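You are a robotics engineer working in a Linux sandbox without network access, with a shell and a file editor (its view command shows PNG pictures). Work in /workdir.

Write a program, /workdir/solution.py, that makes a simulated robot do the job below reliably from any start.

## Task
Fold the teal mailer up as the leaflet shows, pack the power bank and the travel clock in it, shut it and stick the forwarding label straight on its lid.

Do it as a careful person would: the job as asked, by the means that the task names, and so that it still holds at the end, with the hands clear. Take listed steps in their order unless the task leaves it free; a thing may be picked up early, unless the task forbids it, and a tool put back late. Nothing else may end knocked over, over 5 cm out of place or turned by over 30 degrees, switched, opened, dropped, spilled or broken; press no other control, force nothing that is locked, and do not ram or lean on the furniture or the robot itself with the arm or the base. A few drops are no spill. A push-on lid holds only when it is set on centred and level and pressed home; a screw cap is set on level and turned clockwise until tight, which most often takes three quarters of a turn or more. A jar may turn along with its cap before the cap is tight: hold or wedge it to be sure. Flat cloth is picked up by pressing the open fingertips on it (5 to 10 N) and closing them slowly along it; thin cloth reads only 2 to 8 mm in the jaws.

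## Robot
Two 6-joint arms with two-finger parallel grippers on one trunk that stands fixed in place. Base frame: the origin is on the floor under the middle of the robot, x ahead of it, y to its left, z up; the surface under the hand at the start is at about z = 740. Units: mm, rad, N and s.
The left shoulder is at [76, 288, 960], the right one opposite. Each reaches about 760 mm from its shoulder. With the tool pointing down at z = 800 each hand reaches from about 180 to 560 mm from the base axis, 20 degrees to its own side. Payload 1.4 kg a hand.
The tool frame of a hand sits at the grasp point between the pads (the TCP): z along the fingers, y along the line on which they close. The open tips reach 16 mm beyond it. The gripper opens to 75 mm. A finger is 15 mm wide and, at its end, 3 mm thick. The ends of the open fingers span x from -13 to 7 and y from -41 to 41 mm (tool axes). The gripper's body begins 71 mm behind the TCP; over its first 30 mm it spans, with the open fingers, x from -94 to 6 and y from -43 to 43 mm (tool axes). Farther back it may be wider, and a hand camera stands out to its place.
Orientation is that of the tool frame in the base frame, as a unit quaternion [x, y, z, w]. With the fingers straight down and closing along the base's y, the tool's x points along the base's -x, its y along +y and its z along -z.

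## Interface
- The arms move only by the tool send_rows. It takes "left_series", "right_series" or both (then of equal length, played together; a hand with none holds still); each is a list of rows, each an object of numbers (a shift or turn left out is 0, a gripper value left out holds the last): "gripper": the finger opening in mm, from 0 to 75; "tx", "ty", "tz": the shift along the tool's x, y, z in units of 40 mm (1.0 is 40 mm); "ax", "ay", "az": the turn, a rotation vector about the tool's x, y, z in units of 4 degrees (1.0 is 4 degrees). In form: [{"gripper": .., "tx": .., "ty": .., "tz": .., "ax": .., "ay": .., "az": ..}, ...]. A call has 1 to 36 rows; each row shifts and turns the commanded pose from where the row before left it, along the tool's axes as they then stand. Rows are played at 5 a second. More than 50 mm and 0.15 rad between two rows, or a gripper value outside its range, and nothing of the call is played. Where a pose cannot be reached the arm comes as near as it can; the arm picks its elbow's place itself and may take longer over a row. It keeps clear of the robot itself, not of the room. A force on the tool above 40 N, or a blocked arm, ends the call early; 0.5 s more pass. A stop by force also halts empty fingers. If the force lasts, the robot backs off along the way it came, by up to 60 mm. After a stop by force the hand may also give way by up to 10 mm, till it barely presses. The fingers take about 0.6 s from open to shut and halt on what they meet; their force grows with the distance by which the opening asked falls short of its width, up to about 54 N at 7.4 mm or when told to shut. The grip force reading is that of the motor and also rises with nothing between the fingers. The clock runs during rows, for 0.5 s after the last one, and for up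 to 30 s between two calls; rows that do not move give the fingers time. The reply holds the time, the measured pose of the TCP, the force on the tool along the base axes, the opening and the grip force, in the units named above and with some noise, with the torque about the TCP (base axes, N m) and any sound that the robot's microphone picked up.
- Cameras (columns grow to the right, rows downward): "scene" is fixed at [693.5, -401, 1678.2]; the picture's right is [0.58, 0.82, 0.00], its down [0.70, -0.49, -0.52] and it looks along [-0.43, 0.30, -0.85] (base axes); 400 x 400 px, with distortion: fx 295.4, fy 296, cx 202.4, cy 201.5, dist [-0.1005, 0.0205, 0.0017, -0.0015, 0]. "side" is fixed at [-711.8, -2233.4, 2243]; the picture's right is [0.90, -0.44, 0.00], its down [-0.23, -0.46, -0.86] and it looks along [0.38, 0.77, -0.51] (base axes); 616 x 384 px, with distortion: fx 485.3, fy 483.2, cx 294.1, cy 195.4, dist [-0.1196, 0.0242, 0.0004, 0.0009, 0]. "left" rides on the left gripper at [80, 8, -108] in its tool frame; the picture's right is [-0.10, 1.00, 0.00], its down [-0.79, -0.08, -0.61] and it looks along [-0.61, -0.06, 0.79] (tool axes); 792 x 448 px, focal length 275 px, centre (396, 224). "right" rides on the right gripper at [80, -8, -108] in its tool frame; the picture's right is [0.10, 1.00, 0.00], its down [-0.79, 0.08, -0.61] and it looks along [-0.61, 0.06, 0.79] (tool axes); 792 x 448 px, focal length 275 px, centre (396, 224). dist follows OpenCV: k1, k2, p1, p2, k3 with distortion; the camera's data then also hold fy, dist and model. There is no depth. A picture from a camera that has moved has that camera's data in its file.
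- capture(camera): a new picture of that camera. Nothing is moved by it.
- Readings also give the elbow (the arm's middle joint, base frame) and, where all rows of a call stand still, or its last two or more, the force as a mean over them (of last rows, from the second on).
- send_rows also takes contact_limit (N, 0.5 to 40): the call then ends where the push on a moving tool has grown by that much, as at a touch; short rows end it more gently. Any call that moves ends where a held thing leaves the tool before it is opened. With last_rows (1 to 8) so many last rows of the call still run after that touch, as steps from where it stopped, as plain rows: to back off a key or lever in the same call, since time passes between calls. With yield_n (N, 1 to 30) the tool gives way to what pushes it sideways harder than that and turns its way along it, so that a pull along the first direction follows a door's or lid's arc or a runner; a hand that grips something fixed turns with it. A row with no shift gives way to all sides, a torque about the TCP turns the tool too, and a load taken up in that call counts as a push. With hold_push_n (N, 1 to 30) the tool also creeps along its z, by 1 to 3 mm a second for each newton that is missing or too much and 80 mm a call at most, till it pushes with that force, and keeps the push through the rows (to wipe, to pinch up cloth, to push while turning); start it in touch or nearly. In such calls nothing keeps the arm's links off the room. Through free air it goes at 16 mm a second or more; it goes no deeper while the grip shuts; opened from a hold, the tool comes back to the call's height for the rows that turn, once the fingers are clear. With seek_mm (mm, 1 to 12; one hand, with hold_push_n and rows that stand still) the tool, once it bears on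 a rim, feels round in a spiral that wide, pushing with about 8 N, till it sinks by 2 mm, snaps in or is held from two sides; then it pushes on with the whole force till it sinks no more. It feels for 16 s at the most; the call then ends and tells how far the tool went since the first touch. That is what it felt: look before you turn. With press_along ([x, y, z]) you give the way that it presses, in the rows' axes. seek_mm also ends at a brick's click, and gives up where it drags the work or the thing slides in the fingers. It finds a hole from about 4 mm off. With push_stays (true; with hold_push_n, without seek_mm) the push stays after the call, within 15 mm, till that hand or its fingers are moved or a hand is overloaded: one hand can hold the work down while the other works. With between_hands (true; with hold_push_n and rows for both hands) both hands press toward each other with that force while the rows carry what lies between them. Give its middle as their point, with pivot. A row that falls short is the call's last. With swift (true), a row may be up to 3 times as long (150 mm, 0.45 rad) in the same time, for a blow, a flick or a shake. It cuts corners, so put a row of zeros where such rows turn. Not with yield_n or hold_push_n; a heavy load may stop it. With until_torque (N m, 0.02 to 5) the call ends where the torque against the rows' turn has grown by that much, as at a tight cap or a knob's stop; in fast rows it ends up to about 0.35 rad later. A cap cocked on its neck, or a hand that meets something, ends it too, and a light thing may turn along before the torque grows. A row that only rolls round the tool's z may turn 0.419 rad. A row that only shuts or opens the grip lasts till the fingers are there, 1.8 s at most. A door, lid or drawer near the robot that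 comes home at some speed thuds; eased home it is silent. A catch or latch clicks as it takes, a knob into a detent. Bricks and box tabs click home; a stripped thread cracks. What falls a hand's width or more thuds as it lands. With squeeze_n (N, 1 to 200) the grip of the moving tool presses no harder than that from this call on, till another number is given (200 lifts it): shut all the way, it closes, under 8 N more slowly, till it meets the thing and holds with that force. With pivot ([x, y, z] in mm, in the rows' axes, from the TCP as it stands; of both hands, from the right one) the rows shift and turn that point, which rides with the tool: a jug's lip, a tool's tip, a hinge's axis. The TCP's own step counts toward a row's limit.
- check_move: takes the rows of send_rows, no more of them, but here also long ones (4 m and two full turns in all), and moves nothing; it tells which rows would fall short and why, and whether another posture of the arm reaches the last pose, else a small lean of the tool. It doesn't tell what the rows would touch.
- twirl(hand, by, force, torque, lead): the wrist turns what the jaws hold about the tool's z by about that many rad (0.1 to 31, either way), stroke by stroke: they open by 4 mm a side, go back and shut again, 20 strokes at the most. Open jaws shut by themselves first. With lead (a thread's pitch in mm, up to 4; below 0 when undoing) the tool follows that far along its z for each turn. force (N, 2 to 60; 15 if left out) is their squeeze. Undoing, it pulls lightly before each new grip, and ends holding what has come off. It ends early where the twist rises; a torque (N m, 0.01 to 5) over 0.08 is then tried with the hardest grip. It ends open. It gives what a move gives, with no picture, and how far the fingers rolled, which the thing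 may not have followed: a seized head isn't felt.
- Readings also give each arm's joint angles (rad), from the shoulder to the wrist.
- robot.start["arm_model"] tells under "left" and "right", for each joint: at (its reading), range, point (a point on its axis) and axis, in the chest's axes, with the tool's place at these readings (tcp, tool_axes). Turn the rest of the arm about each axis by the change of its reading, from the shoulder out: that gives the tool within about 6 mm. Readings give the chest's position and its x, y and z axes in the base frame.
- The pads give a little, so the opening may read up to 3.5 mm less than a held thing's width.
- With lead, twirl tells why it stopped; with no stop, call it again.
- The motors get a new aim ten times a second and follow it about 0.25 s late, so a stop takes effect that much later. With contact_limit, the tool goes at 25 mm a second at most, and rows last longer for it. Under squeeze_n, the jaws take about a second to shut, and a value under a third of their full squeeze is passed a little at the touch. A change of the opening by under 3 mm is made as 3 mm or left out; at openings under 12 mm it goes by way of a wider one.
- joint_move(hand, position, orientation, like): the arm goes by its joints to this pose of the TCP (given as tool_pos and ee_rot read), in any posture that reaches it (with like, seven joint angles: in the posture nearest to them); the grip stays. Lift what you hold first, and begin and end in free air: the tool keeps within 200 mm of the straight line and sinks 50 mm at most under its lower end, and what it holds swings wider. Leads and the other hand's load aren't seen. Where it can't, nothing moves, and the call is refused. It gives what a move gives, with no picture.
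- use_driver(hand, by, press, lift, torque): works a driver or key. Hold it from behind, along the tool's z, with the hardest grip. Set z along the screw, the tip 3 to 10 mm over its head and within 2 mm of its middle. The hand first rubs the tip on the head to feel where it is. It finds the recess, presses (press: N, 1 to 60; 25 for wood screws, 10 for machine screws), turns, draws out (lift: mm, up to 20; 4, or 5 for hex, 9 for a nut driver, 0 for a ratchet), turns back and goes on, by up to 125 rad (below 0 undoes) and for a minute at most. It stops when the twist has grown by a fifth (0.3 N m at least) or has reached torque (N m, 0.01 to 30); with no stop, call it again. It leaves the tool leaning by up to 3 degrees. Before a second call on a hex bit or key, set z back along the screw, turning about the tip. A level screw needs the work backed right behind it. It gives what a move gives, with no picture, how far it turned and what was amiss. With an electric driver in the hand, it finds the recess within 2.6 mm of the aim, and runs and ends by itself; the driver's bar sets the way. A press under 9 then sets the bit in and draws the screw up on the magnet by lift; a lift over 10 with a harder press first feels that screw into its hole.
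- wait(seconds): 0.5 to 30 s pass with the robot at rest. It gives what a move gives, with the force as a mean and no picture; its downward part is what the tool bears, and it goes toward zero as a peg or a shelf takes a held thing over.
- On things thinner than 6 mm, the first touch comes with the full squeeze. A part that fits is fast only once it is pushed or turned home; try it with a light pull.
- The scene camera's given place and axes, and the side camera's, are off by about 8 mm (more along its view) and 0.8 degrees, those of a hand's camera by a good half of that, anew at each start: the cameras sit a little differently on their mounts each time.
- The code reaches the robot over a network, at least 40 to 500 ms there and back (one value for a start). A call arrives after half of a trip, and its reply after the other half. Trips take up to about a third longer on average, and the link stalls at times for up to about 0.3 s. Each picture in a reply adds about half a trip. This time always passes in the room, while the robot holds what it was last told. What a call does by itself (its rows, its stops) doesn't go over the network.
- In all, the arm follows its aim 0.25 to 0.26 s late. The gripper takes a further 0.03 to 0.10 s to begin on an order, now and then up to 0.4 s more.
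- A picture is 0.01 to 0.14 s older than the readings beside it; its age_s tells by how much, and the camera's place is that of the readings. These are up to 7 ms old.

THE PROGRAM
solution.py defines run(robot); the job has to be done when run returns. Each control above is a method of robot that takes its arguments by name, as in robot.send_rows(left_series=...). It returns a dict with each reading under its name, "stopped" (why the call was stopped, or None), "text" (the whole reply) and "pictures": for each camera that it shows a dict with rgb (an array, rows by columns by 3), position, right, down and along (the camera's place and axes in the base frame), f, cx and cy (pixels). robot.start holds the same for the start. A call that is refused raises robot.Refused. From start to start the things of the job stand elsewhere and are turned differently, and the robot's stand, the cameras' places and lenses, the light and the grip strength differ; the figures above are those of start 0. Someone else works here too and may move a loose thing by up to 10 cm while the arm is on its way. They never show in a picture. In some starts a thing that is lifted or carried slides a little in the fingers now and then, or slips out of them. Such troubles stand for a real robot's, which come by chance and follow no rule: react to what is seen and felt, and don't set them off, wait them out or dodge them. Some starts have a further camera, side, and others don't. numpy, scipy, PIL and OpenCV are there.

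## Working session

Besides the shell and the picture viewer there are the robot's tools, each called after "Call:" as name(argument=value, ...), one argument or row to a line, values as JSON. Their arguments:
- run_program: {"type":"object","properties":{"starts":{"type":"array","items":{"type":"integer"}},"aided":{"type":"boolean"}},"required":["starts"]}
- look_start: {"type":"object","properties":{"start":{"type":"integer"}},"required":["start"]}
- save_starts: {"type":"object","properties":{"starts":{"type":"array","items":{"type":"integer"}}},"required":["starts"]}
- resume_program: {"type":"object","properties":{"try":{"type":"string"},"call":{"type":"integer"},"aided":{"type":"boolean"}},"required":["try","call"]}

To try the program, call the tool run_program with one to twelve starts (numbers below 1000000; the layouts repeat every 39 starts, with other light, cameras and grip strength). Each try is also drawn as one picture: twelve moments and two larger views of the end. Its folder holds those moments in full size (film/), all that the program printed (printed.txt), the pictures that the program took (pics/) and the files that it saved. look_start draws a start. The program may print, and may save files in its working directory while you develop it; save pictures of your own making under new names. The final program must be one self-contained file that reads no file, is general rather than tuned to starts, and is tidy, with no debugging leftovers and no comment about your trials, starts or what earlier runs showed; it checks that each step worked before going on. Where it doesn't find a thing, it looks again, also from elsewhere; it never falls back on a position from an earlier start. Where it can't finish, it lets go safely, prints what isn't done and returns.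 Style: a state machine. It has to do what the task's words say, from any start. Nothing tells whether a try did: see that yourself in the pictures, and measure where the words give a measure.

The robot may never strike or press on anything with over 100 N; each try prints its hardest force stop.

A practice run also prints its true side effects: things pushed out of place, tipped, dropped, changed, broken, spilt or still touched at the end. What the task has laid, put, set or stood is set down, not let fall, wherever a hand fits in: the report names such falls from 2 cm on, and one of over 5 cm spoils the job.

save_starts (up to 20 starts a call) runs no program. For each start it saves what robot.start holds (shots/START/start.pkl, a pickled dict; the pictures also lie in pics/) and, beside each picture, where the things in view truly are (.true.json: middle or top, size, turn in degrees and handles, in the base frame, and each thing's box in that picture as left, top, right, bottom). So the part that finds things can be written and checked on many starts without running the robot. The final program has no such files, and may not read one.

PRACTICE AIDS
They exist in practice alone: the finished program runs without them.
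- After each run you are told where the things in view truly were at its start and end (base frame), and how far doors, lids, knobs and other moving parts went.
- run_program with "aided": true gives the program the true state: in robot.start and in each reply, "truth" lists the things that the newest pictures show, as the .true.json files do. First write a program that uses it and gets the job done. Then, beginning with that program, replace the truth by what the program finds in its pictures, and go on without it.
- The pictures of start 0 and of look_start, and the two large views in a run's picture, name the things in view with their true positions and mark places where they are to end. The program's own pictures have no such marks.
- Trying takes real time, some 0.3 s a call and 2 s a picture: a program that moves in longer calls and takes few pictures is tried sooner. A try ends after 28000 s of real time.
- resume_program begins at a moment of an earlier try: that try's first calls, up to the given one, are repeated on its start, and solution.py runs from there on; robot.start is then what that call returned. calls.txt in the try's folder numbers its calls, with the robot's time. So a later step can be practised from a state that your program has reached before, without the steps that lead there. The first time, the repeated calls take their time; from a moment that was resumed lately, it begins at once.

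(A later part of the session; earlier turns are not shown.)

Call:
run_program(
  starts=[80,83,85,88,69,42,47,50,53,57,64,72],
  aided=true,
)

```text
start 80: the program ran to its end; ended at 1654 s after 811 calls; force stops 0; side effects: none; picture: runs/118_start80/film.png
truly, at the start (base frame, mm): teal mailer middle [462.0, 54.0, 741.0], turned -120.0 degrees; power bank middle [536.0, -214.0, 748.0], turned -172.0 degrees; teal mailer inside top [465.0, 51.0, 743.0], turned -120.0 degrees; travel clock middle [294.0, -224.0, 749.0], turned 139.0 degrees; forwarding label middle [518.0, 338.0, 815.0], turned -56.0 degrees; teal mailer right inner wall middle [367.0, -110.0, 741.0], turned to 0.0 degrees (shut 90.0, open 0.0); teal mailer right wall top middle [384.0, -80.0, 741.0], turned to -0.0 degrees (shut 90.0, open 0.0); teal mailer right outer wall middle [401.0, -50.0, 741.0], turned to -0.0 degrees (shut 90.0, open 0.0); teal mailer right back ear middle [481.0, -85.0, 741.0], turned to -0.0 degrees (shut 90.0, open 0.0); teal mailer right front ear middle [332.0, 2.0, 741.0], turned to -0.0 degrees (shut 90.0, open 0.0); teal mailer front wall middle [386.0, 98.0, 741.0], turned to 0.0 degrees (shut 90.0, open 0.0); teal mailer right lid wing middle [562.0, -121.0, 741.0], turned to 0.0 degrees (shut 90.0, open 0.0); teal mailer left front ear middle [442.0, 192.0, 741.0], turned to -0.0 degrees (shut 90.0, open 0.0); teal mailer back wall middle [538.0, 9.0, 741.0], turned to -0.0 degrees (shut 90.0, open 0.0); teal mailer left outer wall middle [522.0, 157.0, 741.0], turned to -0.0 degrees (shut 90.0, open 0.0); teal mailer lid middle [613.0, -34.0, 741.0], turned to 0.0 degrees (shut 90.0, open 0.0)
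truly, at the end (base frame, mm): teal mailer middle [443.0, -29.0, 741.0], turned 168.0 degrees; power bank middle [480.0, -44.0, 751.0], turned 166.0 degrees; travel clock middle [406.0, -35.0, 752.0], turned -20.0 degrees; forwarding label middle [518.0, 338.0, 815.0], turned -56.0 degrees; teal mailer lid middle [437.0, -58.0, 853.0], turned to 27.7 degrees (shut 90.0, open 0.0); teal mailer right lid wing middle [366.0, -23.0, 842.0], turned to 91.2 degrees (shut 90.0, open 0.0); teal mailer back wall middle [432.0, -84.0, 773.0], turned to 90.5 degrees (shut 90.0, open 0.0); teal mailer tuck flap middle [448.0, -7.0, 893.0], turned to 79.1 degrees (shut 90.0, open 0.0); teal mailer right wall top middle [360.0, -12.0, 805.0], turned to 83.7 degrees (shut 90.0, open 0.0); teal mailer right front ear middle [366.0, 19.0, 772.0], turned to 89.5 degrees (shut 90.0, open 0.0); teal mailer left lid wing middle [517.0, -53.0, 842.0], turned to 90.0 degrees (shut 90.0, open 0.0); label feeder middle [558.0, 364.0, 777.0], turned -56.0 degrees; teal mailer right inner wall middle [364.0, -13.0, 774.0], turned to 95.6 degrees (shut 90.0, open 0.0); teal mailer right outer wall middle [357.0, -11.0, 773.0], turned to 89.6 degrees (shut 90.0, open 0.0); teal mailer front wall middle [455.0, 26.0, 773.0], turned to 90.2 degrees (shut 90.0, open 0.0); teal mailer left back ear middle [520.0, -76.0, 771.0], turned to 89.5 degrees (shut 90.0, open 0.0)
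truly, parts that move: teal mailer right inner wall turns from 90 (shut) to 0 (open) degrees: 0 at the start, 0 to 108 on the way, 95.6 at the end; teal mailer right wall top turns from 90 (shut) to 0 (open) degrees: -0 at the start, -0.1 to 99.5 on the way, 83.7 at the end; teal mailer right outer wall turns from 90 (shut) to 0 (open) degrees: -0 at the start, -0.8 to 90.4 on the way, 89.6 at the end; teal mailer right back ear turns from 90 (shut) to 0 (open) degrees: -0 at the start, -27.9 to 156.5 on the way, 89.5 at the end; teal mailer right front ear turns from 90 (shut) to 0 (open) degrees: -0 at the start, -50.8 to 172 on the way, 89.5 at the end; teal mailer front wall turns from 90 (shut) to 0 (open) degrees: 0 at the start, 0 to 154.3 on the way, 90.2 at the end; teal mailer right lid wing turns from 90 (shut) to 0 (open) degrees: 0 at the start, 0 to 167.5 on the way, 91.2 at the end; teal mailer left front ear turns from 90 (shut) to 0 (open) degrees: -0 at the start, -50.7 to 172 on the way, 89.5 at the end

start 83: the program ran to its end; ended at 1368 s after 554 calls; force stops 1, the hardest at 40 N; side effects: none; picture: runs/118_start83/film.png
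truly, at the start (base frame, mm): teal mailer middle [384.0, 2.0, 741.0], turned -111.0 degrees; power bank middle [559.0, -241.0, 748.0], turned -22.0 degrees; teal mailer inside top [388.0, 1.0, 743.0], turned -111.0 degrees; travel clock middle [378.0, -275.0, 749.0], turned 93.0 degrees; forwarding label middle [374.0, 431.0, 815.0], turned -105.0 degrees; teal mailer left front ear middle [343.0, 136.0, 741.0], turned to -0.0 degrees (shut 90.0, open 0.0); teal mailer front wall middle [303.0, 34.0, 741.0], turned to 0.0 degrees (shut 90.0, open 0.0); teal mailer right front ear middle [264.0, -69.0, 741.0], turned to -0.0 degrees (shut 90.0, open 0.0); teal mailer left outer wall middle [428.0, 114.0, 741.0], turned to -0.0 degrees (shut 90.0, open 0.0); teal mailer left wall top middle [440.0, 147.0, 741.0], turned to 0.0 degrees (shut 90.0, open 0.0); teal mailer right outer wall middle [341.0, -110.0, 741.0], turned to -0.0 degrees (shut 90.0, open 0.0); teal mailer right wall top middle [328.0, -142.0, 741.0], turned to 0.0 degrees (shut 90.0, open 0.0); teal mailer left inner wall middle [453.0, 179.0, 741.0], turned to 0.0 degrees (shut 90.0, open 0.0); teal mailer right inner wall middle [316.0, -174.0, 741.0], turned to 0.0 degrees (shut 90.0, open 0.0); teal mailer left back ear middle [505.0, 74.0, 741.0], turned to 0.0 degrees (shut 90.0, open 0.0); teal mailer right back ear middle [425.0, -132.0, 741.0], turned to 0.0 degrees (shut 90.0, open 0.0)
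truly, at the end (base frame, mm): teal mailer middle [443.0, 41.0, 741.0], turned -103.0 degrees; power bank middle [527.0, -397.0, 748.0], turned -114.0 degrees; teal mailer inside top [447.0, 41.0, 743.0], turned -103.0 degrees; travel clock middle [329.0, -400.0, 749.0], turned 66.0 degrees; forwarding label middle [374.0, 431.0, 815.0], turned -105.0 degrees; teal mailer right inner wall middle [410.0, -100.0, 824.0], turned to 1.3 degrees (shut 90.0, open 0.0); teal mailer left wall top middle [462.0, 125.0, 805.0], turned to 80.3 degrees (shut 90.0, open 0.0); teal mailer right wall top middle [414.0, -85.0, 794.0], turned to 11.5 degrees (shut 90.0, open 0.0); teal mailer left front ear middle [430.0, 132.0, 772.0], turned to 89.5 degrees (shut 90.0, open 0.0); label feeder middle [420.0, 419.0, 777.0], turned -105.0 degrees; teal mailer left lid wing middle [525.0, 125.0, 860.0], turned to 1.2 degrees (shut 90.0, open 0.0); teal mailer right lid wing middle [463.0, -43.0, 861.0], turned to 88.0 degrees (shut 90.0, open 0.0); teal mailer left outer wall middle [463.0, 128.0, 773.0], turned to 89.6 degrees (shut 90.0, open 0.0); teal mailer left inner wall middle [461.0, 121.0, 775.0], turned to 99.0 degrees (shut 90.0, open 0.0); teal mailer right outer wall middle [419.0, -64.0, 766.0], turned to 50.9 degrees (shut 90.0, open 0.0); teal mailer front wall middle [387.0, 54.0, 773.0], turned to 88.3 degrees (shut 90.0, open 0.0)
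truly, parts that move: teal mailer left front ear turns from 90 (shut) to 0 (open) degrees: -0 at the start, -50.1 to 165.8 on the way, 89.5 at the end; teal mailer front wall turns from 90 (shut) to 0 (open) degrees: 0 at the start, 0 to 154.1 on the way, 88.3 at the end; teal mailer right front ear turns from 90 (shut) to 0 (open) degrees: -0 at the start, -50.2 to 170.1 on the way, 91 at the end; teal mailer left outer wall turns from 90 (shut) to 0 (open) degrees: -0 at the start, -0.2 to 90.4 on the way, 89.6 at the end; teal mailer left wall top turns from 90 (shut) to 0 (open) degrees: 0 at the start, -0.2 to 97.6 on the way, 80.3 at the end; teal mailer right outer wall turns from 90 (shut) to 0 (open) degrees: -0 at the start, -3.5 to 91 on the way, 50.9 at the end; teal mailer right wall top turns from 90 (shut) to 0 (open) degrees: 0 at the start, 0 to 26.7 on the way, 11.5 at the end; teal mailer left inner wall turns from 90 (shut) to 0 (open) degrees: 0 at the start, 0 to 104.1 on the way, 99 at the end

start 85: the program ran to its end; ended at 556 s after 225 calls; force stops 0; side effects: none; picture: runs/118_start85/film.png
truly, at the start (base frame, mm): teal mailer middle [417.0, 8.0, 741.0], turned -67.0 degrees; power bank middle [436.0, -331.0, 748.0], turned -121.0 degrees; teal mailer inside top [421.0, 9.0, 743.0], turned -67.0 degrees; travel clock middle [243.0, -221.0, 749.0], turned 133.0 degrees; forwarding label middle [430.0, 365.0, 815.0], turned -106.0 degrees; teal mailer left front ear middle [294.0, 74.0, 741.0], turned to -0.0 degrees (shut 90.0, open 0.0); teal mailer left outer wall middle [369.0, 118.0, 741.0], turned to -0.0 degrees (shut 90.0, open 0.0); teal mailer left wall top middle [355.0, 150.0, 741.0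], turned to 0.0 degrees (shut 90.0, open 0.0); teal mailer right front ear middle [381.0, -128.0, 741.0], turned to -0.0 degrees (shut 90.0, open 0.0); teal mailer left inner wall middle [342.0, 181.0, 741.0], turned to 0.0 degrees (shut 90.0, open 0.0); teal mailer front wall middle [337.0, -27.0, 741.0], turned to 0.0 degrees (shut 90.0, open 0.0); teal mailer right wall top middle [479.0, -134.0, 741.0], turned to 0.0 degrees (shut 90.0, open 0.0); teal mailer right outer wall middle [465.0, -102.0, 741.0], turned to -0.0 degrees (shut 90.0, open 0.0); teal mailer left back ear middle [453.0, 143.0, 741.0], turned to 0.0 degrees (shut 90.0, open 0.0); teal mailer right inner wall middle [492.0, -166.0, 741.0], turned to 0.0 degrees (shut 90.0, open 0.0); teal mailer back wall middle [498.0, 43.0, 741.0], turned to -0.0 degrees (shut 90.0, open 0.0)
truly, at the end (base frame, mm): teal mailer middle [359.0, -1.0, 742.0], turned -141.0 degrees; power bank middle [490.0, -423.0, 748.0], turned -113.0 degrees; teal mailer inside top [361.0, -4.0, 743.0], turned -141.0 degrees; travel clock middle [291.0, -420.0, 749.0], turned 105.0 degrees; forwarding label middle [430.0, 365.0, 815.0], turned -106.0 degrees; teal mailer right lid wing middle [393.0, -200.0, 742.0], turned to 0.0 degrees (shut 90.0, open 0.0); teal mailer right back ear middle [329.0, -138.0, 742.0], turned to 0.1 degrees (shut 90.0, open 0.0); teal mailer right inner wall middle [213.0, -121.0, 742.0], turned to -0.0 degrees (shut 90.0, open 0.0); teal mailer right wall top middle [239.0, -99.0, 742.0], turned to 0.3 degrees (shut 90.0, open 0.0); teal mailer lid middle [470.0, -136.0, 742.0], turned to 0.0 degrees (shut 90.0, open 0.0); teal mailer right outer wall middle [266.0, -77.0, 741.0], turned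 to 0.0 degrees (shut 90.0, open 0.0); teal mailer tuck flap middle [522.0, -200.0, 742.0], turned to 0.0 degrees (shut 90.0, open 0.0); teal mailer back wall middle [415.0, -69.0, 742.0], turned to -0.0 degrees (shut 90.0, open 0.0); label feeder middle [476.0, 352.0, 777.0], turned -106.0 degrees; teal mailer left front ear middle [396.0, 126.0, 767.0], turned to 15.1 degrees (shut 90.0, open 0.0); teal mailer right front ear middle [224.0, -10.0, 762.0], turned to 0.1 degrees (shut 90.0, open 0.0)
truly, parts that move: teal mailer left front ear turns from 90 (shut) to 0 (open) degrees: -0 at the start, -0.4 to 47.2 on the way, 15.1 at the end; teal mailer left outer wall turns from 90 (shut) to 0 (open) degrees: -0 at the start, -0 to 1.4 on the way, 0 at the end; teal mailer left wall top turns from 90 (shut) to 0 (open) degrees: 0 at the start, -0.2 to 0.2 on the way, -0.1 at the end; teal mailer right front ear turns from 90 (shut) to 0 (open) degrees: -0 at the start, -0 to 0.1 on the way, 0.1 at the end; teal mailer left inner wall turns from 90 (shut) to 0 (open) degrees: 0 at the start, 0 to 0.2 on the way, 0.1 at the end; teal mailer front wall turns from 90 (shut) to 0 (open) degrees: 0 at the start, 0 to 86.9 on the way, 42.3 at the end; teal mailer right wall top turns from 90 (shut) to 0 (open) degrees: 0 at the start, 0 to 0.3 on the way, 0.3 at the end; teal mailer right outer wall turns from 90 (shut) to 0 (open) degrees: -0 at the start, -0 to -0 on the way, 0 at the end

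start 88: the program ran to its end; ended at 1951 s after 783 calls; force stops 0; side effects: none; picture: runs/118_start88/film.png
truly, at the start (base frame, mm): teal mailer middle [392.0, -75.0, 741.0], turned 45.0 degrees; power bank middle [610.0, -389.0, 748.0], turned -19.0 degrees; teal mailer inside top [389.0, -72.0, 743.0], turned 45.0 degrees; travel clock middle [425.0, -365.0, 749.0], turned -131.0 degrees; forwarding label middle [349.0, 339.0, 815.0], turned -125.0 degrees; teal mailer lid middle [268.0, 48.0, 741.0], turned to 0.0 degrees (shut 90.0, open 0.0); teal mailer back wall middle [330.0, -13.0, 741.0], turned to -0.0 degrees (shut 90.0, open 0.0); teal mailer left lid wing middle [198.0, -23.0, 741.0], turned to 0.0 degrees (shut 90.0, open 0.0); teal mailer tuck flap middle [209.0, 106.0, 741.0], turned to -0.0 degrees (shut 90.0, open 0.0); teal mailer right lid wing middle [339.0, 120.0, 741.0], turned to 0.0 degrees (shut 90.0, open 0.0); teal mailer left back ear middle [253.0, -92.0, 741.0], turned to 0.0 degrees (shut 90.0, open 0.0); teal mailer right back ear middle [408.0, 64.0, 741.0], turned to -0.0 degrees (shut 90.0, open 0.0); teal mailer left outer wall middle [308.0, -160.0, 741.0], turned to -0.0 degrees (shut 90.0, open 0.0); teal mailer right outer wall middle [477.0, 11.0, 741.0], turned to -0.0 degrees (shut 90.0, open 0.0); teal mailer left wall top middle [283.0, -185.0, 741.0], turned to 0.0 degrees (shut 90.0, open 0.0); teal mailer right wall top middle [501.0, 35.0, 741.0], turned to -0.0 degrees (shut 90.0, open 0.0)
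truly, at the end (base frame, mm): teal mailer middle [437.0, -15.0, 741.0], turned -126.0 degrees; power bank middle [462.0, 4.0, 751.0], turned -121.0 degrees; teal mailer inside top [441.0, -18.0, 743.0], turned -126.0 degrees; travel clock middle [425.0, -53.0, 752.0], turned -130.0 degrees; forwarding label middle [424.0, -25.0, 804.0], turned -126.0 degrees; label feeder middle [389.0, 311.0, 777.0], turned -126.0 degrees; teal mailer right wall top middle [388.0, -85.0, 805.0], turned to 83.2 degrees (shut 90.0, open 0.0); teal mailer right outer wall middle [386.0, -87.0, 773.0], turned to 89.6 degrees (shut 90.0, open 0.0); teal mailer right back ear middle [413.0, -103.0, 771.0], turned to 89.5 degrees (shut 90.0, open 0.0); teal mailer right inner wall middle [390.0, -82.0, 774.0], turned to 96.1 degrees (shut 90.0, open 0.0); teal mailer right front ear middle [362.0, -66.0, 772.0], turned to 89.5 degrees (shut 90.0, open 0.0); teal mailer right lid wing middle [393.0, -79.0, 779.0], turned to 89.1 degrees (shut 90.0, open 0.0); teal mailer left front ear middle [461.0, 72.0, 772.0], turned to 89.5 degrees (shut 90.0, open 0.0); teal mailer front wall middle [391.0, 18.0, 773.0], turned to 89.4 degrees (shut 90.0, open 0.0); teal mailer tuck flap middle [394.0, 16.0, 772.0], turned to 88.1 degrees (shut 90.0, open 0.0); teal mailer left wall top middle [487.0, 54.0, 805.0], turned to 84.9 degrees (shut 90.0, open 0.0)
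truly, parts that move: teal mailer lid turns from 90 (shut) to 0 (open) degrees: 0 at the start, -16.6 to 91.5 on the way, 91.5 at the end; teal mailer back wall turns from 90 (shut) to 0 (open) degrees: -0 at the start, -3.8 to 148.6 on the way, 90.9 at the end; teal mailer left lid wing turns from 90 (shut) to 0 (open) degrees: 0 at the start, 0 to 172 on the way, 90.6 at the end; teal mailer tuck flap turns from 90 (shut) to 0 (open) degrees: -0 at the start, -0 to 119.8 on the way, 88.1 at the end; teal mailer right lid wing turns from 90 (shut) to 0 (open) degrees: 0 at the start, 0 to 165.3 on the way, 89.1 at the end; teal mailer left back ear turns from 90 (shut) to 0 (open) degrees: 0 at the start, -14.4 to 158.9 on the way, 89.5 at the end; teal mailer right back ear turns from 90 (shut) to 0 (open) degrees: -0 at the start, -28.4 to 153 on the way, 89.5 at the end; teal mailer left outer wall turns from 90 (shut) to 0 (open) degrees: -0 at the start, -0 to 90.5 on the way, 89.6 at the end

start 69: the program ran to its end; ended at 1395 s after 682 calls; force stops 0; side effects: none; picture: runs/118_start69/film.png
truly, at the start (base frame, mm): teal mailer middle [427.0, -73.0, 741.0], turned -93.0 degrees; power bank middle [673.0, -256.0, 748.0], turned 63.0 degrees; teal mailer inside top [431.0, -73.0, 743.0], turned -93.0 degrees; travel clock middle [545.0, -278.0, 749.0], turned -41.0 degrees; forwarding label middle [448.0, 387.0, 815.0], turned -103.0 degrees; teal mailer left front ear middle [346.0, 41.0, 741.0], turned to -0.0 degrees (shut 90.0, open 0.0); teal mailer right front ear middle [335.0, -178.0, 741.0], turned to -0.0 degrees (shut 90.0, open 0.0); teal mailer front wall middle [340.0, -69.0, 741.0], turned to 0.0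 degrees (shut 90.0, open 0.0); teal mailer left outer wall middle [433.0, 47.0, 741.0], turned to -0.0 degrees (shut 90.0, open 0.0); teal mailer left wall top middle [435.0, 82.0, 741.0], turned to -0.0 degrees (shut 90.0, open 0.0); teal mailer left inner wall middle [437.0, 116.0, 741.0], turned to 0.0 degrees (shut 90.0, open 0.0); teal mailer right outer wall middle [422.0, -193.0, 741.0], turned to -0.0 degrees (shut 90.0, open 0.0); teal mailer right wall top middle [420.0, -228.0, 741.0], turned to -0.0 degrees (shut 90.0, open 0.0); teal mailer right inner wall middle [418.0, -262.0, 741.0], turned to 0.0 degrees (shut 90.0, open 0.0); teal mailer right back ear middle [509.0, -187.0, 741.0], turned to -0.0 degrees (shut 90.0, open 0.0); teal mailer left back ear middle [519.0, 33.0, 741.0], turned to 0.0 degrees (shut 90.0, open 0.0)
truly, at the end (base frame, mm): teal mailer middle [455.0, 81.0, 741.0], turned -94.0 degrees; power bank middle [407.0, -466.0, 748.0], turned 65.0 degrees; teal mailer inside top [459.0, 81.0, 743.0], turned -94.0 degrees; travel clock middle [526.0, -407.0, 749.0], turned -116.0 degrees; forwarding label middle [448.0, 387.0, 815.0], turned -103.0 degrees; teal mailer left wall top middle [461.0, 166.0, 805.0], turned to 82.6 degrees (shut 90.0, open 0.0); teal mailer left lid wing middle [520.0, 177.0, 860.0], turned to 1.0 degrees (shut 90.0, open 0.0); teal mailer left front ear middle [429.0, 169.0, 772.0], turned to 89.5 degrees (shut 90.0, open 0.0); teal mailer left outer wall middle [462.0, 170.0, 773.0], turned to 89.6 degrees (shut 90.0, open 0.0); teal mailer left inner wall middle [461.0, 163.0, 774.0], turned to 96.7 degrees (shut 90.0, open 0.0); teal mailer tuck flap middle [515.0, 77.0, 942.0], turned to 0.4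 degrees (shut 90.0, open 0.0); teal mailer front wall middle [399.0, 85.0, 773.0], turned to 89.1 degrees (shut 90.0, open 0.0); teal mailer left back ear middle [493.0, 164.0, 772.0], turned to 89.5 degrees (shut 90.0, open 0.0); label feeder middle [495.0, 376.0, 777.0], turned -103.0 degrees; teal mailer lid middle [513.0, 77.0, 859.0], turned to -1.0 degrees (shut 90.0, open 0.0); teal mailer right lid wing middle [506.0, -23.0, 860.0], turned to 0.7 degrees (shut 90.0, open 0.0)
truly, parts that move: teal mailer left front ear turns from 90 (shut) to 0 (open) degrees: -0 at the start, -55 to 172 on the way, 89.5 at the end; teal mailer right front ear turns from 90 (shut) to 0 (open) degrees: -0 at the start, -55 to 170.9 on the way, 89.5 at the end; teal mailer front wall turns from 90 (shut) to 0 (open) degrees: 0 at the start, 0 to 155.5 on the way, 89.1 at the end; teal mailer left outer wall turns from 90 (shut) to 0 (open) degrees: -0 at the start, -0.2 to 90.4 on the way, 89.6 at the end; teal mailer left wall top turns from 90 (shut) to 0 (open) degrees: -0 at the start, -0.1 to 99.1 on the way, 82.6 at the end; teal mailer left inner wall turns from 90 (shut) to 0 (open) degrees: 0 at the start, -0.2 to 110.2 on the way, 96.7 at the end; teal mailer right outer wall turns from 90 (shut) to 0 (open) degrees: -0 at the start, -0.2 to 90.4 on the way, 89.6 at the end; teal mailer right wall top turns from 90 (shut) to 0 (open) degrees: -0 at the start, -0 to 99.4 on the way, 85.4 at the end

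start 42: the program ran to its end; ended at 1852 s after 798 calls; force stops 0; side effects: none; picture: runs/118_start42/film.png
truly, at the start (base frame, mm): teal mailer middle [458.0, 48.0, 741.0], turned -90.0 degrees; power bank middle [457.0, -260.0, 748.0], turned -92.0 degrees; teal mailer inside top [462.0, 48.0, 743.0], turned -90.0 degrees; travel clock middle [588.0, -161.0, 749.0], turned -71.0 degrees; forwarding label middle [588.0, 305.0, 815.0], turned -66.0 degrees; teal mailer front wall middle [371.0, 47.0, 741.0], turned to 0.0 degrees (shut 90.0, open 0.0); teal mailer left front ear middle [371.0, 157.0, 741.0], turned to -0.0 degrees (shut 90.0, open 0.0); teal mailer left outer wall middle [457.0, 168.0, 741.0], turned to -0.0 degrees (shut 90.0, open 0.0); teal mailer right front ear middle [373.0, -63.0, 741.0], turned to -0.0 degrees (shut 90.0, open 0.0); teal mailer left wall top middle [457.0, 203.0, 741.0], turned to -0.0 degrees (shut 90.0, open 0.0); teal mailer left inner wall middle [457.0, 237.0, 741.0], turned to 0.0 degrees (shut 90.0, open 0.0); teal mailer right outer wall middle [459.0, -72.0, 741.0], turned to -0.0 degrees (shut 90.0, open 0.0); teal mailer back wall middle [546.0, 49.0, 741.0], turned to -0.0 degrees (shut 90.0, open 0.0); teal mailer left back ear middle [544.0, 159.0, 741.0], turned to 0.0 degrees (shut 90.0, open 0.0); teal mailer right wall top middle [460.0, -107.0, 741.0], turned to -0.0 degrees (shut 90.0, open 0.0); teal mailer right inner wall middle [460.0, -141.0, 741.0], turned to 0.0 degrees (shut 90.0, open 0.0)
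truly, at the end (base frame, mm): teal mailer middle [436.0, 27.0, 741.0], turned -129.0 degrees; teal mailer inside top [440.0, 24.0, 743.0], turned -129.0 degrees; travel clock middle [420.0, -5.0, 752.0], turned -128.0 degrees; forwarding label middle [425.0, 14.0, 804.0], turned -129.0 degrees; teal mailer right wall top middle [383.0, -40.0, 805.0], turned to 82.5 degrees (shut 90.0, open 0.0); teal mailer right back ear middle [407.0, -59.0, 771.0], turned to 89.5 degrees (shut 90.0, open 0.0); teal mailer right outer wall middle [381.0, -42.0, 773.0], turned to 89.6 degrees (shut 90.0, open 0.0); teal mailer right inner wall middle [386.0, -37.0, 774.0], turned to 96.8 degrees (shut 90.0, open 0.0); teal mailer right lid wing middle [390.0, -34.0, 779.0], turned to 91.4 degrees (shut 90.0, open 0.0); teal mailer right front ear middle [359.0, -20.0, 772.0], turned to 89.5 degrees (shut 90.0, open 0.0); teal mailer front wall middle [392.0, 62.0, 773.0], turned to 89.5 degrees (shut 90.0, open 0.0); teal mailer tuck flap middle [395.0, 60.0, 772.0], turned to 88.1 degrees (shut 90.0, open 0.0); teal mailer left front ear middle [465.0, 113.0, 772.0], turned to 89.5 degrees (shut 90.0, open 0.0); teal mailer left wall top middle [490.0, 93.0, 805.0], turned to 77.8 degrees (shut 90.0, open 0.0); teal mailer left lid wing middle [485.0, 86.0, 779.0], turned to 90.7 degrees (shut 90.0, open 0.0); teal mailer left inner wall middle [487.0, 90.0, 775.0], turned to 101.4 degrees (shut 90.0, open 0.0)
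truly, parts that move: teal mailer front wall turns from 90 (shut) to 0 (open) degrees: 0 at the start, 0 to 154.6 on the way, 89.5 at the end; teal mailer left front ear turns from 90 (shut) to 0 (open) degrees: -0 at the start, -51.8 to 171.3 on the way, 89.5 at the end; teal mailer left outer wall turns from 90 (shut) to 0 (open) degrees: -0 at the start, -0.7 to 90.5 on the way, 89.7 at the end; teal mailer right front ear turns from 90 (shut) to 0 (open) degrees: -0 at the start, -51.8 to 172 on the way, 89.5 at the end; teal mailer left wall top turns from 90 (shut) to 0 (open) degrees: -0 at the start, -0.1 to 84.5 on the way, 77.8 at the end; teal mailer left inner wall turns from 90 (shut) to 0 (open) degrees: 0 at the start, 0 to 110.6 on the way, 101.4 at the end; teal mailer right outer wall turns from 90 (shut) to 0 (open) degrees: -0 at the start, -0.1 to 90.4 on the way, 89.6 at the end; teal mailer back wall turns from 90 (shut) to 0 (open) degrees: -0 at the start, -6.5 to 146.9 on the way, 90.9 at the end

start 47: the program ran to its end; ended at 1578 s after 743 calls; force stops 0; side effects: parcel front is still touched; parcel left inner is still touched; picture: runs/118_start47/film.png
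truly, at the start (base frame, mm): teal mailer middle [458.0, 80.0, 741.0], turned 45.0 degrees; power bank middle [518.0, -213.0, 748.0], turned 36.0 degrees; teal mailer inside top [456.0, 83.0, 743.0], turned 45.0 degrees; travel clock middle [386.0, -248.0, 749.0], turned -105.0 degrees; forwarding label middle [404.0, 456.0, 815.0], turned -69.0 degrees; teal mailer left lid wing middle [264.0, 131.0, 741.0], turned to 0.0 degrees (shut 90.0, open 0.0); teal mailer left back ear middle [319.0, 63.0, 741.0], turned to 0.0 degrees (shut 90.0, open 0.0); teal mailer lid middle [334.0, 203.0, 741.0], turned to 0.0 degrees (shut 90.0, open 0.0); teal mailer back wall middle [396.0, 142.0, 741.0], turned to -0.0 degrees (shut 90.0, open 0.0); teal mailer left inner wall middle [326.0, -55.0, 741.0], turned to 0.0 degrees (shut 90.0, open 0.0); teal mailer left wall top middle [350.0, -30.0, 741.0], turned to 0.0 degrees (shut 90.0, open 0.0); teal mailer tuck flap middle [275.0, 261.0, 741.0], turned to 0.0 degrees (shut 90.0, open 0.0); teal mailer left outer wall middle [374.0, -5.0, 741.0], turned to -0.0 degrees (shut 90.0, open 0.0); teal mailer right lid wing middle [404.0, 274.0, 741.0], turned to 0.0 degrees (shut 90.0, open 0.0); teal mailer right back ear middle [474.0, 219.0, 741.0], turned to -0.0 degrees (shut 90.0, open 0.0); teal mailer left front ear middle [443.0, -59.0, 741.0], turned to -0.0 degrees (shut 90.0, open 0.0)
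truly, at the end (base frame, mm): teal mailer middle [441.0, -52.0, 741.0], turned -95.0 degrees; power bank middle [528.0, -395.0, 748.0], turned 66.0 degrees; teal mailer inside top [445.0, -52.0, 743.0], turned -95.0 degrees; travel clock middle [369.0, -400.0, 749.0], turned -114.0 degrees; forwarding label middle [404.0, 456.0, 815.0], turned -69.0 degrees; teal mailer left inner wall middle [451.0, 52.0, 798.0], turned to 50.3 degrees (shut 90.0, open 0.0); teal mailer left front ear middle [417.0, 39.0, 772.0], turned to 83.4 degrees (shut 90.0, open 0.0); teal mailer front wall middle [383.0, -46.0, 773.0], turned to 88.0 degrees (shut 90.0, open 0.0); teal mailer right front ear middle [399.0, -140.0, 772.0], turned to 74.3 degrees (shut 90.0, open 0.0); teal mailer left wall top middle [454.0, 82.0, 786.0], turned to 71.1 degrees (shut 90.0, open 0.0); teal mailer left outer wall middle [451.0, 60.0, 762.0], turned to 41.0 degrees (shut 90.0, open 0.0); teal mailer left back ear middle [482.0, 32.0, 772.0], turned to 83.5 degrees (shut 90.0, open 0.0); teal mailer left lid wing middle [510.0, 42.0, 860.0], turned to 1.0 degrees (shut 90.0, open 0.0); teal mailer right back ear middle [465.0, -141.0, 773.0], turned to 85.8 degrees (shut 90.0, open 0.0); teal mailer right outer wall middle [429.0, -171.0, 742.0], turned to 0.6 degrees (shut 90.0, open 0.0); teal mailer lid middle [501.0, -58.0, 859.0], turned to -0.1 degrees (shut 90.0, open 0.0)
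truly, parts that move: teal mailer left lid wing turns from 90 (shut) to 0 (open) degrees: 0 at the start, 0 to 8.5 on the way, 1 at the end; teal mailer left back ear turns from 90 (shut) to 0 (open) degrees: 0 at the start, -27.8 to 157.9 on the way, 83.5 at the end; teal mailer lid turns from 90 (shut) to 0 (open) degrees: 0 at the start, -0.1 to 4.5 on the way, -0.1 at the end; teal mailer back wall turns from 90 (shut) to 0 (open) degrees: -0 at the start, -4.9 to 148.2 on the way, 87.3 at the end; teal mailer left inner wall turns from 90 (shut) to 0 (open) degrees: 0 at the start, -0.1 to 110.6 on the way, 50.3 at the end; teal mailer left wall top turns from 90 (shut) to 0 (open) degrees: 0 at the start, -0.2 to 98.1 on the way, 71.1 at the end; teal mailer tuck flap turns from 90 (shut) to 0 (open) degrees: 0 at the start, 0 to 1.3 on the way, 0.6 at the end; teal mailer left outer wall turns from 90 (shut) to 0 (open) degrees: -0 at the start, -0.3 to 90.4 on the way, 41 at the end

start 50: the program ran to its end; ended at 1544 s after 719 calls; force stops 1, the hardest at 40 N; side effects: parcel front is still touched; parcel left front ear is still touched; parcel left back ear is still touched; picture: runs/118_start50/film.png
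truly, at the start (base frame, mm): teal mailer middle [364.0, -42.0, 741.0], turned -17.0 degrees; power bank middle [398.0, -447.0, 748.0], turned -84.0 degrees; teal mailer inside top [365.0, -38.0, 743.0], turned -17.0 degrees; travel clock middle [387.0, -299.0, 749.0], turned 105.0 degrees; forwarding label middle [273.0, 384.0, 815.0], turned -94.0 degrees; teal mailer left back ear middle [284.0, 73.0, 741.0], turned to 0.0 degrees (shut 90.0, open 0.0); teal mailer left outer wall middle [249.0, -8.0, 741.0], turned to -0.0 degrees (shut 90.0, open 0.0); teal mailer left wall top middle [216.0, 2.0, 741.0], turned to -0.0 degrees (shut 90.0, open 0.0); teal mailer left inner wall middle [183.0, 12.0, 741.0], turned to -0.0 degrees (shut 90.0, open 0.0); teal mailer left lid wing middle [318.0, 154.0, 741.0], turned to 0.0 degrees (shut 90.0, open 0.0); teal mailer back wall middle [389.0, 42.0, 741.0], turned to -0.0 degrees (shut 90.0, open 0.0); teal mailer left front ear middle [234.0, -93.0, 741.0], turned to -0.0 degrees (shut 90.0, open 0.0); teal mailer lid middle [414.0, 125.0, 741.0], turned to 0.0 degrees (shut 90.0, open 0.0); teal mailer front wall middle [339.0, -126.0, 741.0], turned to 0.0 degrees (shut 90.0, open 0.0); teal mailer tuck flap middle [438.0, 204.0, 741.0], turned to 0.0 degrees (shut 90.0, open 0.0); teal mailer right back ear middle [494.0, 9.0, 741.0], turned to -0.0 degrees (shut 90.0, open 0.0)
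truly, at the end (base frame, mm): teal mailer middle [421.0, -41.0, 742.0], turned -99.0 degrees; power bank middle [398.0, -447.0, 748.0], turned -84.0 degrees; teal mailer inside top [424.0, -41.0, 743.0], turned -99.0 degrees; travel clock middle [546.0, -425.0, 749.0], turned 66.0 degrees; forwarding label middle [273.0, 384.0, 815.0], turned -94.0 degrees; teal mailer left front ear middle [403.0, 49.0, 772.0], turned to 88.1 degrees (shut 90.0, open 0.0); teal mailer front wall middle [364.0, -31.0, 773.0], turned to 88.6 degrees (shut 90.0, open 0.0); teal mailer left inner wall middle [440.0, 77.0, 756.0], turned to 106.9 degrees (shut 90.0, open 0.0); teal mailer left outer wall middle [440.0, 77.0, 750.0], turned to 15.6 degrees (shut 90.0, open 0.0); teal mailer left back ear middle [471.0, 38.0, 775.0], turned to 88.5 degrees (shut 90.0, open 0.0); teal mailer left wall top middle [445.0, 106.0, 762.0], turned to 75.5 degrees (shut 90.0, open 0.0); teal mailer right front ear middle [373.0, -126.0, 772.0], turned to 74.4 degrees (shut 90.0, open 0.0); teal mailer back wall middle [481.0, -51.0, 773.0], turned to 80.5 degrees (shut 90.0, open 0.0); teal mailer right back ear middle [443.0, -133.0, 775.0], turned to 83.7 degrees (shut 90.0, open 0.0); teal mailer right outer wall middle [401.0, -159.0, 742.0], turned to 0.8 degrees (shut 90.0, open 0.0); teal mailer left lid wing middle [510.0, 46.0, 858.0], turned to 1.4 degrees (shut 90.0, open 0.0)
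truly, parts that move: teal mailer left back ear turns from 90 (shut) to 0 (open) degrees: 0 at the start, -13.3 to 159.1 on the way, 88.5 at the end; teal mailer left outer wall turns from 90 (shut) to 0 (open) degrees: -0 at the start, -0 to 90.4 on the way, 15.6 at the end; teal mailer left wall top turns from 90 (shut) to 0 (open) degrees: -0 at the start, -0.2 to 94.2 on the way, 75.5 at the end; teal mailer left inner wall turns from 90 (shut) to 0 (open) degrees: -0 at the start, -0 to 110.8 on the way, 106.9 at the end; teal mailer left lid wing turns from 90 (shut) to 0 (open) degrees: 0 at the start, 0 to 14.3 on the way, 1.4 at the end; teal mailer back wall turns from 90 (shut) to 0 (open) degrees: -0 at the start, -5 to 148.1 on the way, 80.5 at the end; teal mailer left front ear turns from 90 (shut) to 0 (open) degrees: -0 at the start, -41.9 to 163.2 on the way, 88.1 at the end; teal mailer lid turns from 90 (shut) to 0 (open) degrees: 0 at the start, 0 to 7.9 on the way, 0.8 at the end

start 53: the program ran to its end; ended at 1684 s after 842 calls; force stops 0; side effects: parcel front is still touched; picture: runs/118_start53/film.png
truly, at the start (base frame, mm): teal mailer middle [329.0, 78.0, 741.0], turned -43.0 degrees; power bank middle [543.0, -220.0, 748.0], turned 126.0 degrees; teal mailer inside top [332.0, 81.0, 743.0], turned -43.0 degrees; travel clock middle [297.0, -249.0, 749.0], turned 152.0 degrees; forwarding label middle [433.0, 411.0, 815.0], turned -112.0 degrees; teal mailer right front ear middle [350.0, -61.0, 741.0], turned to -0.0 degrees (shut 90.0, open 0.0); teal mailer front wall middle [269.0, 14.0, 741.0], turned to 0.0 degrees (shut 90.0, open 0.0); teal mailer right outer wall middle [417.0, -5.0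, 741.0], turned to 0.0 degrees (shut 90.0, open 0.0); teal mailer right wall top middle [442.0, -29.0, 741.0], turned to 0.0 degrees (shut 90.0, open 0.0); teal mailer right inner wall middle [467.0, -52.0, 741.0], turned to 0.0 degrees (shut 90.0, open 0.0); teal mailer left outer wall middle [242.0, 160.0, 741.0], turned to 0.0 degrees (shut 90.0, open 0.0); teal mailer left back ear middle [309.0, 216.0, 741.0], turned to 0.0 degrees (shut 90.0, open 0.0); teal mailer left wall top middle [217.0, 184.0, 741.0], turned to -0.0 degrees (shut 90.0, open 0.0); teal mailer back wall middle [390.0, 142.0, 741.0], turned to -0.0 degrees (shut 90.0, open 0.0); teal mailer left inner wall middle [192.0, 207.0, 741.0], turned to -0.0 degrees (shut 90.0, open 0.0); teal mailer left front ear middle [190.0, 90.0, 741.0], turned to -0.0 degrees (shut 90.0, open 0.0)
truly, at the end (base frame, mm): teal mailer middle [449.0, 70.0, 742.0], turned -88.0 degrees; power bank middle [296.0, -424.0, 748.0], turned 117.0 degrees; travel clock middle [499.0, -424.0, 749.0], turned 66.0 degrees; forwarding label middle [433.0, 411.0, 815.0], turned -112.0 degrees; teal mailer front wall middle [392.0, 68.0, 773.0], turned to 89.6 degrees (shut 90.0, open 0.0); teal mailer left front ear middle [414.0, 154.0, 772.0], turned to 89.5 degrees (shut 90.0, open 0.0); teal mailer right wall top middle [452.0, -15.0, 805.0], turned to 86.0 degrees (shut 90.0, open 0.0); teal mailer left wall top middle [445.0, 155.0, 805.0], turned to 82.6 degrees (shut 90.0, open 0.0); teal mailer left inner wall middle [446.0, 151.0, 775.0], turned to 96.7 degrees (shut 90.0, open 0.0); teal mailer right front ear middle [421.0, -17.0, 772.0], turned to 89.5 degrees (shut 90.0, open 0.0); teal mailer left outer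 wall middle [445.0, 158.0, 773.0], turned to 89.6 degrees (shut 90.0, open 0.0); teal mailer right inner wall middle [452.0, -12.0, 774.0], turned to 93.3 degrees (shut 90.0, open 0.0); teal mailer right outer wall middle [452.0, -19.0, 773.0], turned to 89.6 degrees (shut 90.0, open 0.0); teal mailer left back ear middle [477.0, 156.0, 772.0], turned to 89.5 degrees (shut 90.0, open 0.0); teal mailer right back ear middle [484.0, -14.0, 772.0], turned to 89.5 degrees (shut 90.0, open 0.0); teal mailer right lid wing middle [509.0, -28.0, 860.0], turned to 0.4 degrees (shut 90.0, open 0.0)
truly, parts that move: teal mailer right front ear turns from 90 (shut) to 0 (open) degrees: -0 at the start, -45.5 to 171.1 on the way, 89.5 at the end; teal mailer front wall turns from 90 (shut) to 0 (open) degrees: 0 at the start, 0 to 152.8 on the way, 89.6 at the end; teal mailer right outer wall turns from 90 (shut) to 0 (open) degrees: 0 at the start, 0 to 90.4 on the way, 89.6 at the end; teal mailer right wall top turns from 90 (shut) to 0 (open) degrees: 0 at the start, -0.1 to 98.8 on the way, 86 at the end; teal mailer right inner wall turns from 90 (shut) to 0 (open) degrees: 0 at the start, 0 to 103.9 on the way, 93.3 at the end; teal mailer left outer wall turns from 90 (shut) to 0 (open) degrees: 0 at the start, 0 to 90.4 on the way, 89.6 at the end; teal mailer left back ear turns from 90 (shut) to 0 (open) degrees: 0 at the start, -27.8 to 159.4 on the way, 89.5 at the end; teal mailer left wall top turns from 90 (shut) to 0 (open) degrees: -0 at the start, -0.1 to 98.2 on the way, 82.6 at the end

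start 57: the program ran to its end; ended at 1497 s after 679 calls; force stops 0; side effects: parcel front is still touched; parcel left inner is still touched; picture: runs/118_start57/film.png
truly, at the start (base frame, mm): teal mailer middle [365.0, 21.0, 741.0], turned -35.0 degrees; power bank middle [504.0, -402.0, 748.0], turned -60.0 degrees; teal mailer inside top [367.0, 24.0, 743.0], turned -35.0 degrees; travel clock middle [326.0, -241.0, 749.0], turned -143.0 degrees; forwarding label middle [293.0, 383.0, 815.0], turned -120.0 degrees; teal mailer left outer wall middle [266.0, 89.0, 741.0], turned to -0.0 degrees (shut 90.0, open 0.0); teal mailer left back ear middle [324.0, 155.0, 741.0], turned to 0.0 degrees (shut 90.0, open 0.0); teal mailer left wall top middle [237.0, 109.0, 741.0], turned to 0.0 degrees (shut 90.0, open 0.0); teal mailer back wall middle [415.0, 94.0, 741.0], turned to -0.0 degrees (shut 90.0, open 0.0); teal mailer right front ear middle [406.0, -113.0, 741.0], turned to -0.0 degrees (shut 90.0, open 0.0); teal mailer left inner wall middle [209.0, 129.0, 741.0], turned to 0.0 degrees (shut 90.0, open 0.0); teal mailer left front ear middle [225.0, 12.0, 741.0], turned to -0.0 degrees (shut 90.0, open 0.0); teal mailer front wall middle [315.0, -51.0, 741.0], turned to 0.0 degrees (shut 90.0, open 0.0); teal mailer left lid wing middle [382.0, 222.0, 741.0], turned to 0.0 degrees (shut 90.0, open 0.0); teal mailer lid middle [464.0, 165.0, 741.0], turned to 0.0 degrees (shut 90.0, open 0.0); teal mailer right back ear middle [505.0, 30.0, 741.0], turned to 0.0 degrees (shut 90.0, open 0.0)
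truly, at the end (base frame, mm): teal mailer middle [437.0, -85.0, 741.0], turned -104.0 degrees; power bank middle [504.0, -402.0, 748.0], turned -60.0 degrees; teal mailer inside top [441.0, -86.0, 743.0], turned -104.0 degrees; travel clock middle [307.0, -515.0, 749.0], turned -113.0 degrees; forwarding label middle [293.0, 383.0, 815.0], turned -120.0 degrees; teal mailer left inner wall middle [455.0, -11.0, 803.0], turned to 52.5 degrees (shut 90.0, open 0.0); teal mailer left wall top middle [463.0, 22.0, 803.0], turned to 62.7 degrees (shut 90.0, open 0.0); teal mailer right front ear middle [384.0, -161.0, 773.0], turned to 87.0 degrees (shut 90.0, open 0.0); teal mailer front wall middle [381.0, -71.0, 773.0], turned to 88.0 degrees (shut 90.0, open 0.0); teal mailer left front ear middle [426.0, 7.0, 772.0], turned to 87.2 degrees (shut 90.0, open 0.0); teal mailer left outer wall middle [461.0, 12.0, 771.0], turned to 67.9 degrees (shut 90.0, open 0.0); teal mailer left back ear middle [491.0, -28.0, 772.0], turned to 130.4 degrees (shut 90.0, open 0.0); teal mailer left lid wing middle [520.0, -2.0, 860.0], turned to 1.0 degrees (shut 90.0, open 0.0); teal mailer right back ear middle [447.0, -180.0, 773.0], turned to 79.7 degrees (shut 90.0, open 0.0); teal mailer right outer wall middle [408.0, -201.0, 742.0], turned to 0.6 degrees (shut 90.0, open 0.0); teal mailer lid middle [496.0, -100.0, 859.0], turned to 0.4 degrees (shut 90.0, open 0.0)
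truly, parts that move: teal mailer left outer wall turns from 90 (shut) to 0 (open) degrees: -0 at the start, -0 to 90.4 on the way, 67.9 at the end; teal mailer left back ear turns from 90 (shut) to 0 (open) degrees: 0 at the start, -13.3 to 161.7 on the way, 130.4 at the end; teal mailer left wall top turns from 90 (shut) to 0 (open) degrees: 0 at the start, -0.1 to 97.9 on the way, 62.7 at the end; teal mailer back wall turns from 90 (shut) to 0 (open) degrees: -0 at the start, -3.7 to 148.1 on the way, 87 at the end; teal mailer right front ear turns from 90 (shut) to 0 (open) degrees: -0 at the start, -53 to 172 on the way, 87 at the end; teal mailer left inner wall turns from 90 (shut) to 0 (open) degrees: 0 at the start, 0 to 94.7 on the way, 52.5 at the end; teal mailer left front ear turns from 90 (shut) to 0 (open) degrees: -0 at the start, -52.9 to 167.5 on the way, 87.2 at the end; teal mailer front wall turns from 90 (shut) to 0 (open) degrees: 0 at the start, 0 to 154.9 on the way, 88 at the end

start 64: the program ran to its end; ended at 1846 s after 781 calls; force stops 0; side effects: parcel front is still touched; parcel left inner is still touched; picture: runs/118_start64/film.png
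truly, at the start (base frame, mm): teal mailer middle [466.0, 130.0, 741.0], turned -158.0 degrees; power bank middle [556.0, -201.0, 748.0], turned 54.0 degrees; teal mailer inside top [467.0, 127.0, 743.0], turned -158.0 degrees; travel clock middle [391.0, -182.0, 749.0], turned 66.0 degrees; forwarding label middle [511.0, 358.0, 815.0], turned -93.0 degrees; teal mailer right front ear middle [331.0, 170.0, 741.0], turned to -0.0 degrees (shut 90.0, open 0.0); teal mailer right wall top middle [322.0, 73.0, 741.0], turned to 0.0 degrees (shut 90.0, open 0.0); teal mailer right outer wall middle [354.0, 86.0, 741.0], turned to -0.0 degrees (shut 90.0, open 0.0); teal mailer right inner wall middle [290.0, 60.0, 741.0], turned to 0.0 degrees (shut 90.0, open 0.0); teal mailer front wall middle [433.0, 212.0, 741.0], turned to 0.0 degrees (shut 90.0, open 0.0); teal mailer right back ear middle [396.0, 9.0, 741.0], turned to 0.0 degrees (shut 90.0, open 0.0); teal mailer back wall middle [498.0, 48.0, 741.0], turned to -0.0 degrees (shut 90.0, open 0.0); teal mailer left front ear middle [536.0, 252.0, 741.0], turned to -0.0 degrees (shut 90.0, open 0.0); teal mailer right lid wing middle [437.0, -69.0, 741.0], turned to 0.0 degrees (shut 90.0, open 0.0); teal mailer left outer wall middle [577.0, 175.0, 741.0], turned to -0.0 degrees (shut 90.0, open 0.0); teal mailer lid middle [530.0, -32.0, 741.0], turned to 0.0 degrees (shut 90.0, open 0.0)
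truly, at the end (base frame, mm): teal mailer middle [432.0, -13.0, 741.0], turned -92.0 degrees; power bank middle [312.0, -413.0, 748.0], turned 117.0 degrees; teal mailer inside top [436.0, -13.0, 743.0], turned -92.0 degrees; travel clock middle [515.0, -409.0, 749.0], turned 67.0 degrees; forwarding label middle [511.0, 358.0, 815.0], turned -93.0 degrees; teal mailer left inner wall middle [435.0, 94.0, 796.0], turned to 54.5 degrees (shut 90.0, open 0.0); teal mailer left front ear middle [402.0, 71.0, 772.0], turned to 94.3 degrees (shut 90.0, open 0.0); teal mailer front wall middle [375.0, -11.0, 773.0], turned to 89.4 degrees (shut 90.0, open 0.0); teal mailer right front ear middle [396.0, -104.0, 772.0], turned to 74.7 degrees (shut 90.0, open 0.0); teal mailer left wall top middle [436.0, 124.0, 783.0], turned to 68.9 degrees (shut 90.0, open 0.0); teal mailer left outer wall middle [435.0, 100.0, 761.0], turned to 37.1 degrees (shut 90.0, open 0.0); teal mailer left back ear middle [467.0, 74.0, 772.0], turned to 83.4 degrees (shut 90.0, open 0.0); teal mailer left lid wing middle [493.0, 85.0, 860.0], turned to 0.9 degrees (shut 90.0, open 0.0); teal mailer right back ear middle [461.0, -103.0, 772.0], turned to 81.3 degrees (shut 90.0, open 0.0); teal mailer right outer wall middle [428.0, -133.0, 742.0], turned to 0.7 degrees (shut 90.0, open 0.0); teal mailer back wall middle [489.0, -15.0, 773.0], turned to 88.7 degrees (shut 90.0, open 0.0)
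truly, parts that move: teal mailer right front ear turns from 90 (shut) to 0 (open) degrees: -0 at the start, -44 to 168.4 on the way, 74.7 at the end; teal mailer right wall top turns from 90 (shut) to 0 (open) degrees: 0 at the start, 0 to 1.5 on the way, 0.6 at the end; teal mailer right outer wall turns from 90 (shut) to 0 (open) degrees: -0 at the start, -0 to 8.4 on the way, 0.7 at the end; teal mailer right inner wall turns from 90 (shut) to 0 (open) degrees: 0 at the start, 0 to 0.3 on the way, 0.2 at the end; teal mailer front wall turns from 90 (shut) to 0 (open) degrees: 0 at the start, 0 to 152.4 on the way, 89.4 at the end; teal mailer right back ear turns from 90 (shut) to 0 (open) degrees: 0 at the start, -27.8 to 154.3 on the way, 81.3 at the end; teal mailer back wall turns from 90 (shut) to 0 (open) degrees: -0 at the start, -3.8 to 148.3 on the way, 88.7 at the end; teal mailer left front ear turns from 90 (shut) to 0 (open) degrees: -0 at the start, -43.9 to 172 on the way, 94.3 at the end

start 72: the program ran to its end; ended at 1324 s after 631 calls; force stops 0; side effects: parcel front is still touched; parcel left inner is still touched; picture: runs/118_start72/film.png
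truly, at the start (base frame, mm): teal mailer middle [349.0, 77.0, 741.0], turned -118.0 degrees; power bank middle [413.0, -165.0, 748.0], turned -57.0 degrees; teal mailer inside top [352.0, 75.0, 743.0], turned -118.0 degrees; travel clock middle [278.0, -231.0, 749.0], turned -124.0 degrees; forwarding label middle [484.0, 396.0, 815.0], turned -89.0 degrees; teal mailer left front ear middle [324.0, 215.0, 741.0], turned to -0.0 degrees (shut 90.0, open 0.0); teal mailer left outer wall middle [405.0, 183.0, 741.0], turned to -0.0 degrees (shut 90.0, open 0.0); teal mailer right inner wall middle [260.0, -90.0, 741.0], turned to 0.0 degrees (shut 90.0, open 0.0); teal mailer right wall top middle [276.0, -60.0, 741.0], turned to -0.0 degrees (shut 90.0, open 0.0); teal mailer left wall top middle [421.0, 214.0, 741.0], turned to -0.0 degrees (shut 90.0, open 0.0); teal mailer right back ear middle [373.0, -61.0, 741.0], turned to -0.0 degrees (shut 90.0, open 0.0); teal mailer front wall middle [271.0, 118.0, 741.0], turned to 0.0 degrees (shut 90.0, open 0.0); teal mailer right outer wall middle [292.0, -29.0, 741.0], turned to -0.0 degrees (shut 90.0, open 0.0); teal mailer left inner wall middle [437.0, 244.0, 741.0], turned to 0.0 degrees (shut 90.0, open 0.0); teal mailer left back ear middle [477.0, 133.0, 741.0], turned to 0.0 degrees (shut 90.0, open 0.0); teal mailer right lid wing middle [456.0, -94.0, 741.0], turned to 0.0 degrees (shut 90.0, open 0.0)
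truly, at the end (base frame, mm): teal mailer middle [442.0, -31.0, 741.0], turned -96.0 degrees; power bank middle [541.0, -398.0, 748.0], turned -115.0 degrees; travel clock middle [339.0, -402.0, 749.0], turned -104.0 degrees; forwarding label middle [484.0, 396.0, 815.0], turned -89.0 degrees; teal mailer left inner wall middle [451.0, 53.0, 804.0], turned to 74.0 degrees (shut 90.0, open 0.0); teal mailer front wall middle [385.0, -25.0, 773.0], turned to 88.8 degrees (shut 90.0, open 0.0); teal mailer left wall top middle [454.0, 85.0, 801.0], turned to 43.9 degrees (shut 90.0, open 0.0); teal mailer left front ear middle [418.0, 52.0, 772.0], turned to 100.0 degrees (shut 90.0, open 0.0); teal mailer left outer wall middle [452.0, 71.0, 770.0], turned to 62.2 degrees (shut 90.0, open 0.0); teal mailer right front ear middle [400.0, -116.0, 772.0], turned to 82.1 degrees (shut 90.0, open 0.0); teal mailer left back ear middle [485.0, 38.0, 773.0], turned to 117.9 degrees (shut 90.0, open 0.0); teal mailer left lid wing middle [515.0, 62.0, 860.0], turned to 1.1 degrees (shut 90.0, open 0.0); teal mailer right back ear middle [466.0, -122.0, 773.0], turned to 82.4 degrees (shut 90.0, open 0.0); teal mailer lid middle [505.0, -38.0, 859.0], turned to 0.3 degrees (shut 90.0, open 0.0); teal mailer back wall middle [500.0, -37.0, 773.0], turned to 86.4 degrees (shut 90.0, open 0.0); teal mailer right outer wall middle [429.0, -151.0, 742.0], turned to 0.7 degrees (shut 90.0, open 0.0)
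truly, parts that move: teal mailer left front ear turns from 90 (shut) to 0 (open) degrees: -0 at the start, -48.4 to 172 on the way, 100 at the end; teal mailer left outer wall turns from 90 (shut) to 0 (open) degrees: -0 at the start, -0 to 90.4 on the way, 62.2 at the end; teal mailer right inner wall turns from 90 (shut) to 0 (open) degrees: 0 at the start, 0 to 0.6 on the way, 0.3 at the end; teal mailer right wall top turns from 90 (shut) to 0 (open) degrees: -0 at the start, -0 to 2.5 on the way, 0.5 at the end; teal mailer left wall top turns from 90 (shut) to 0 (open) degrees: -0 at the start, -0.1 to 99.3 on the way, 43.9 at the end; teal mailer right back ear turns from 90 (shut) to 0 (open) degrees: -0 at the start, -27.8 to 158 on the way, 82.4 at the end; teal mailer front wall turns from 90 (shut) to 0 (open) degrees: 0 at the start, 0 to 153.6 on the way, 88.8 at the end; teal mailer right outer wall turns from 90 (shut) to 0 (open) degrees: -0 at the start, -0.1 to 7.8 on the way, 0.7 at the end
```

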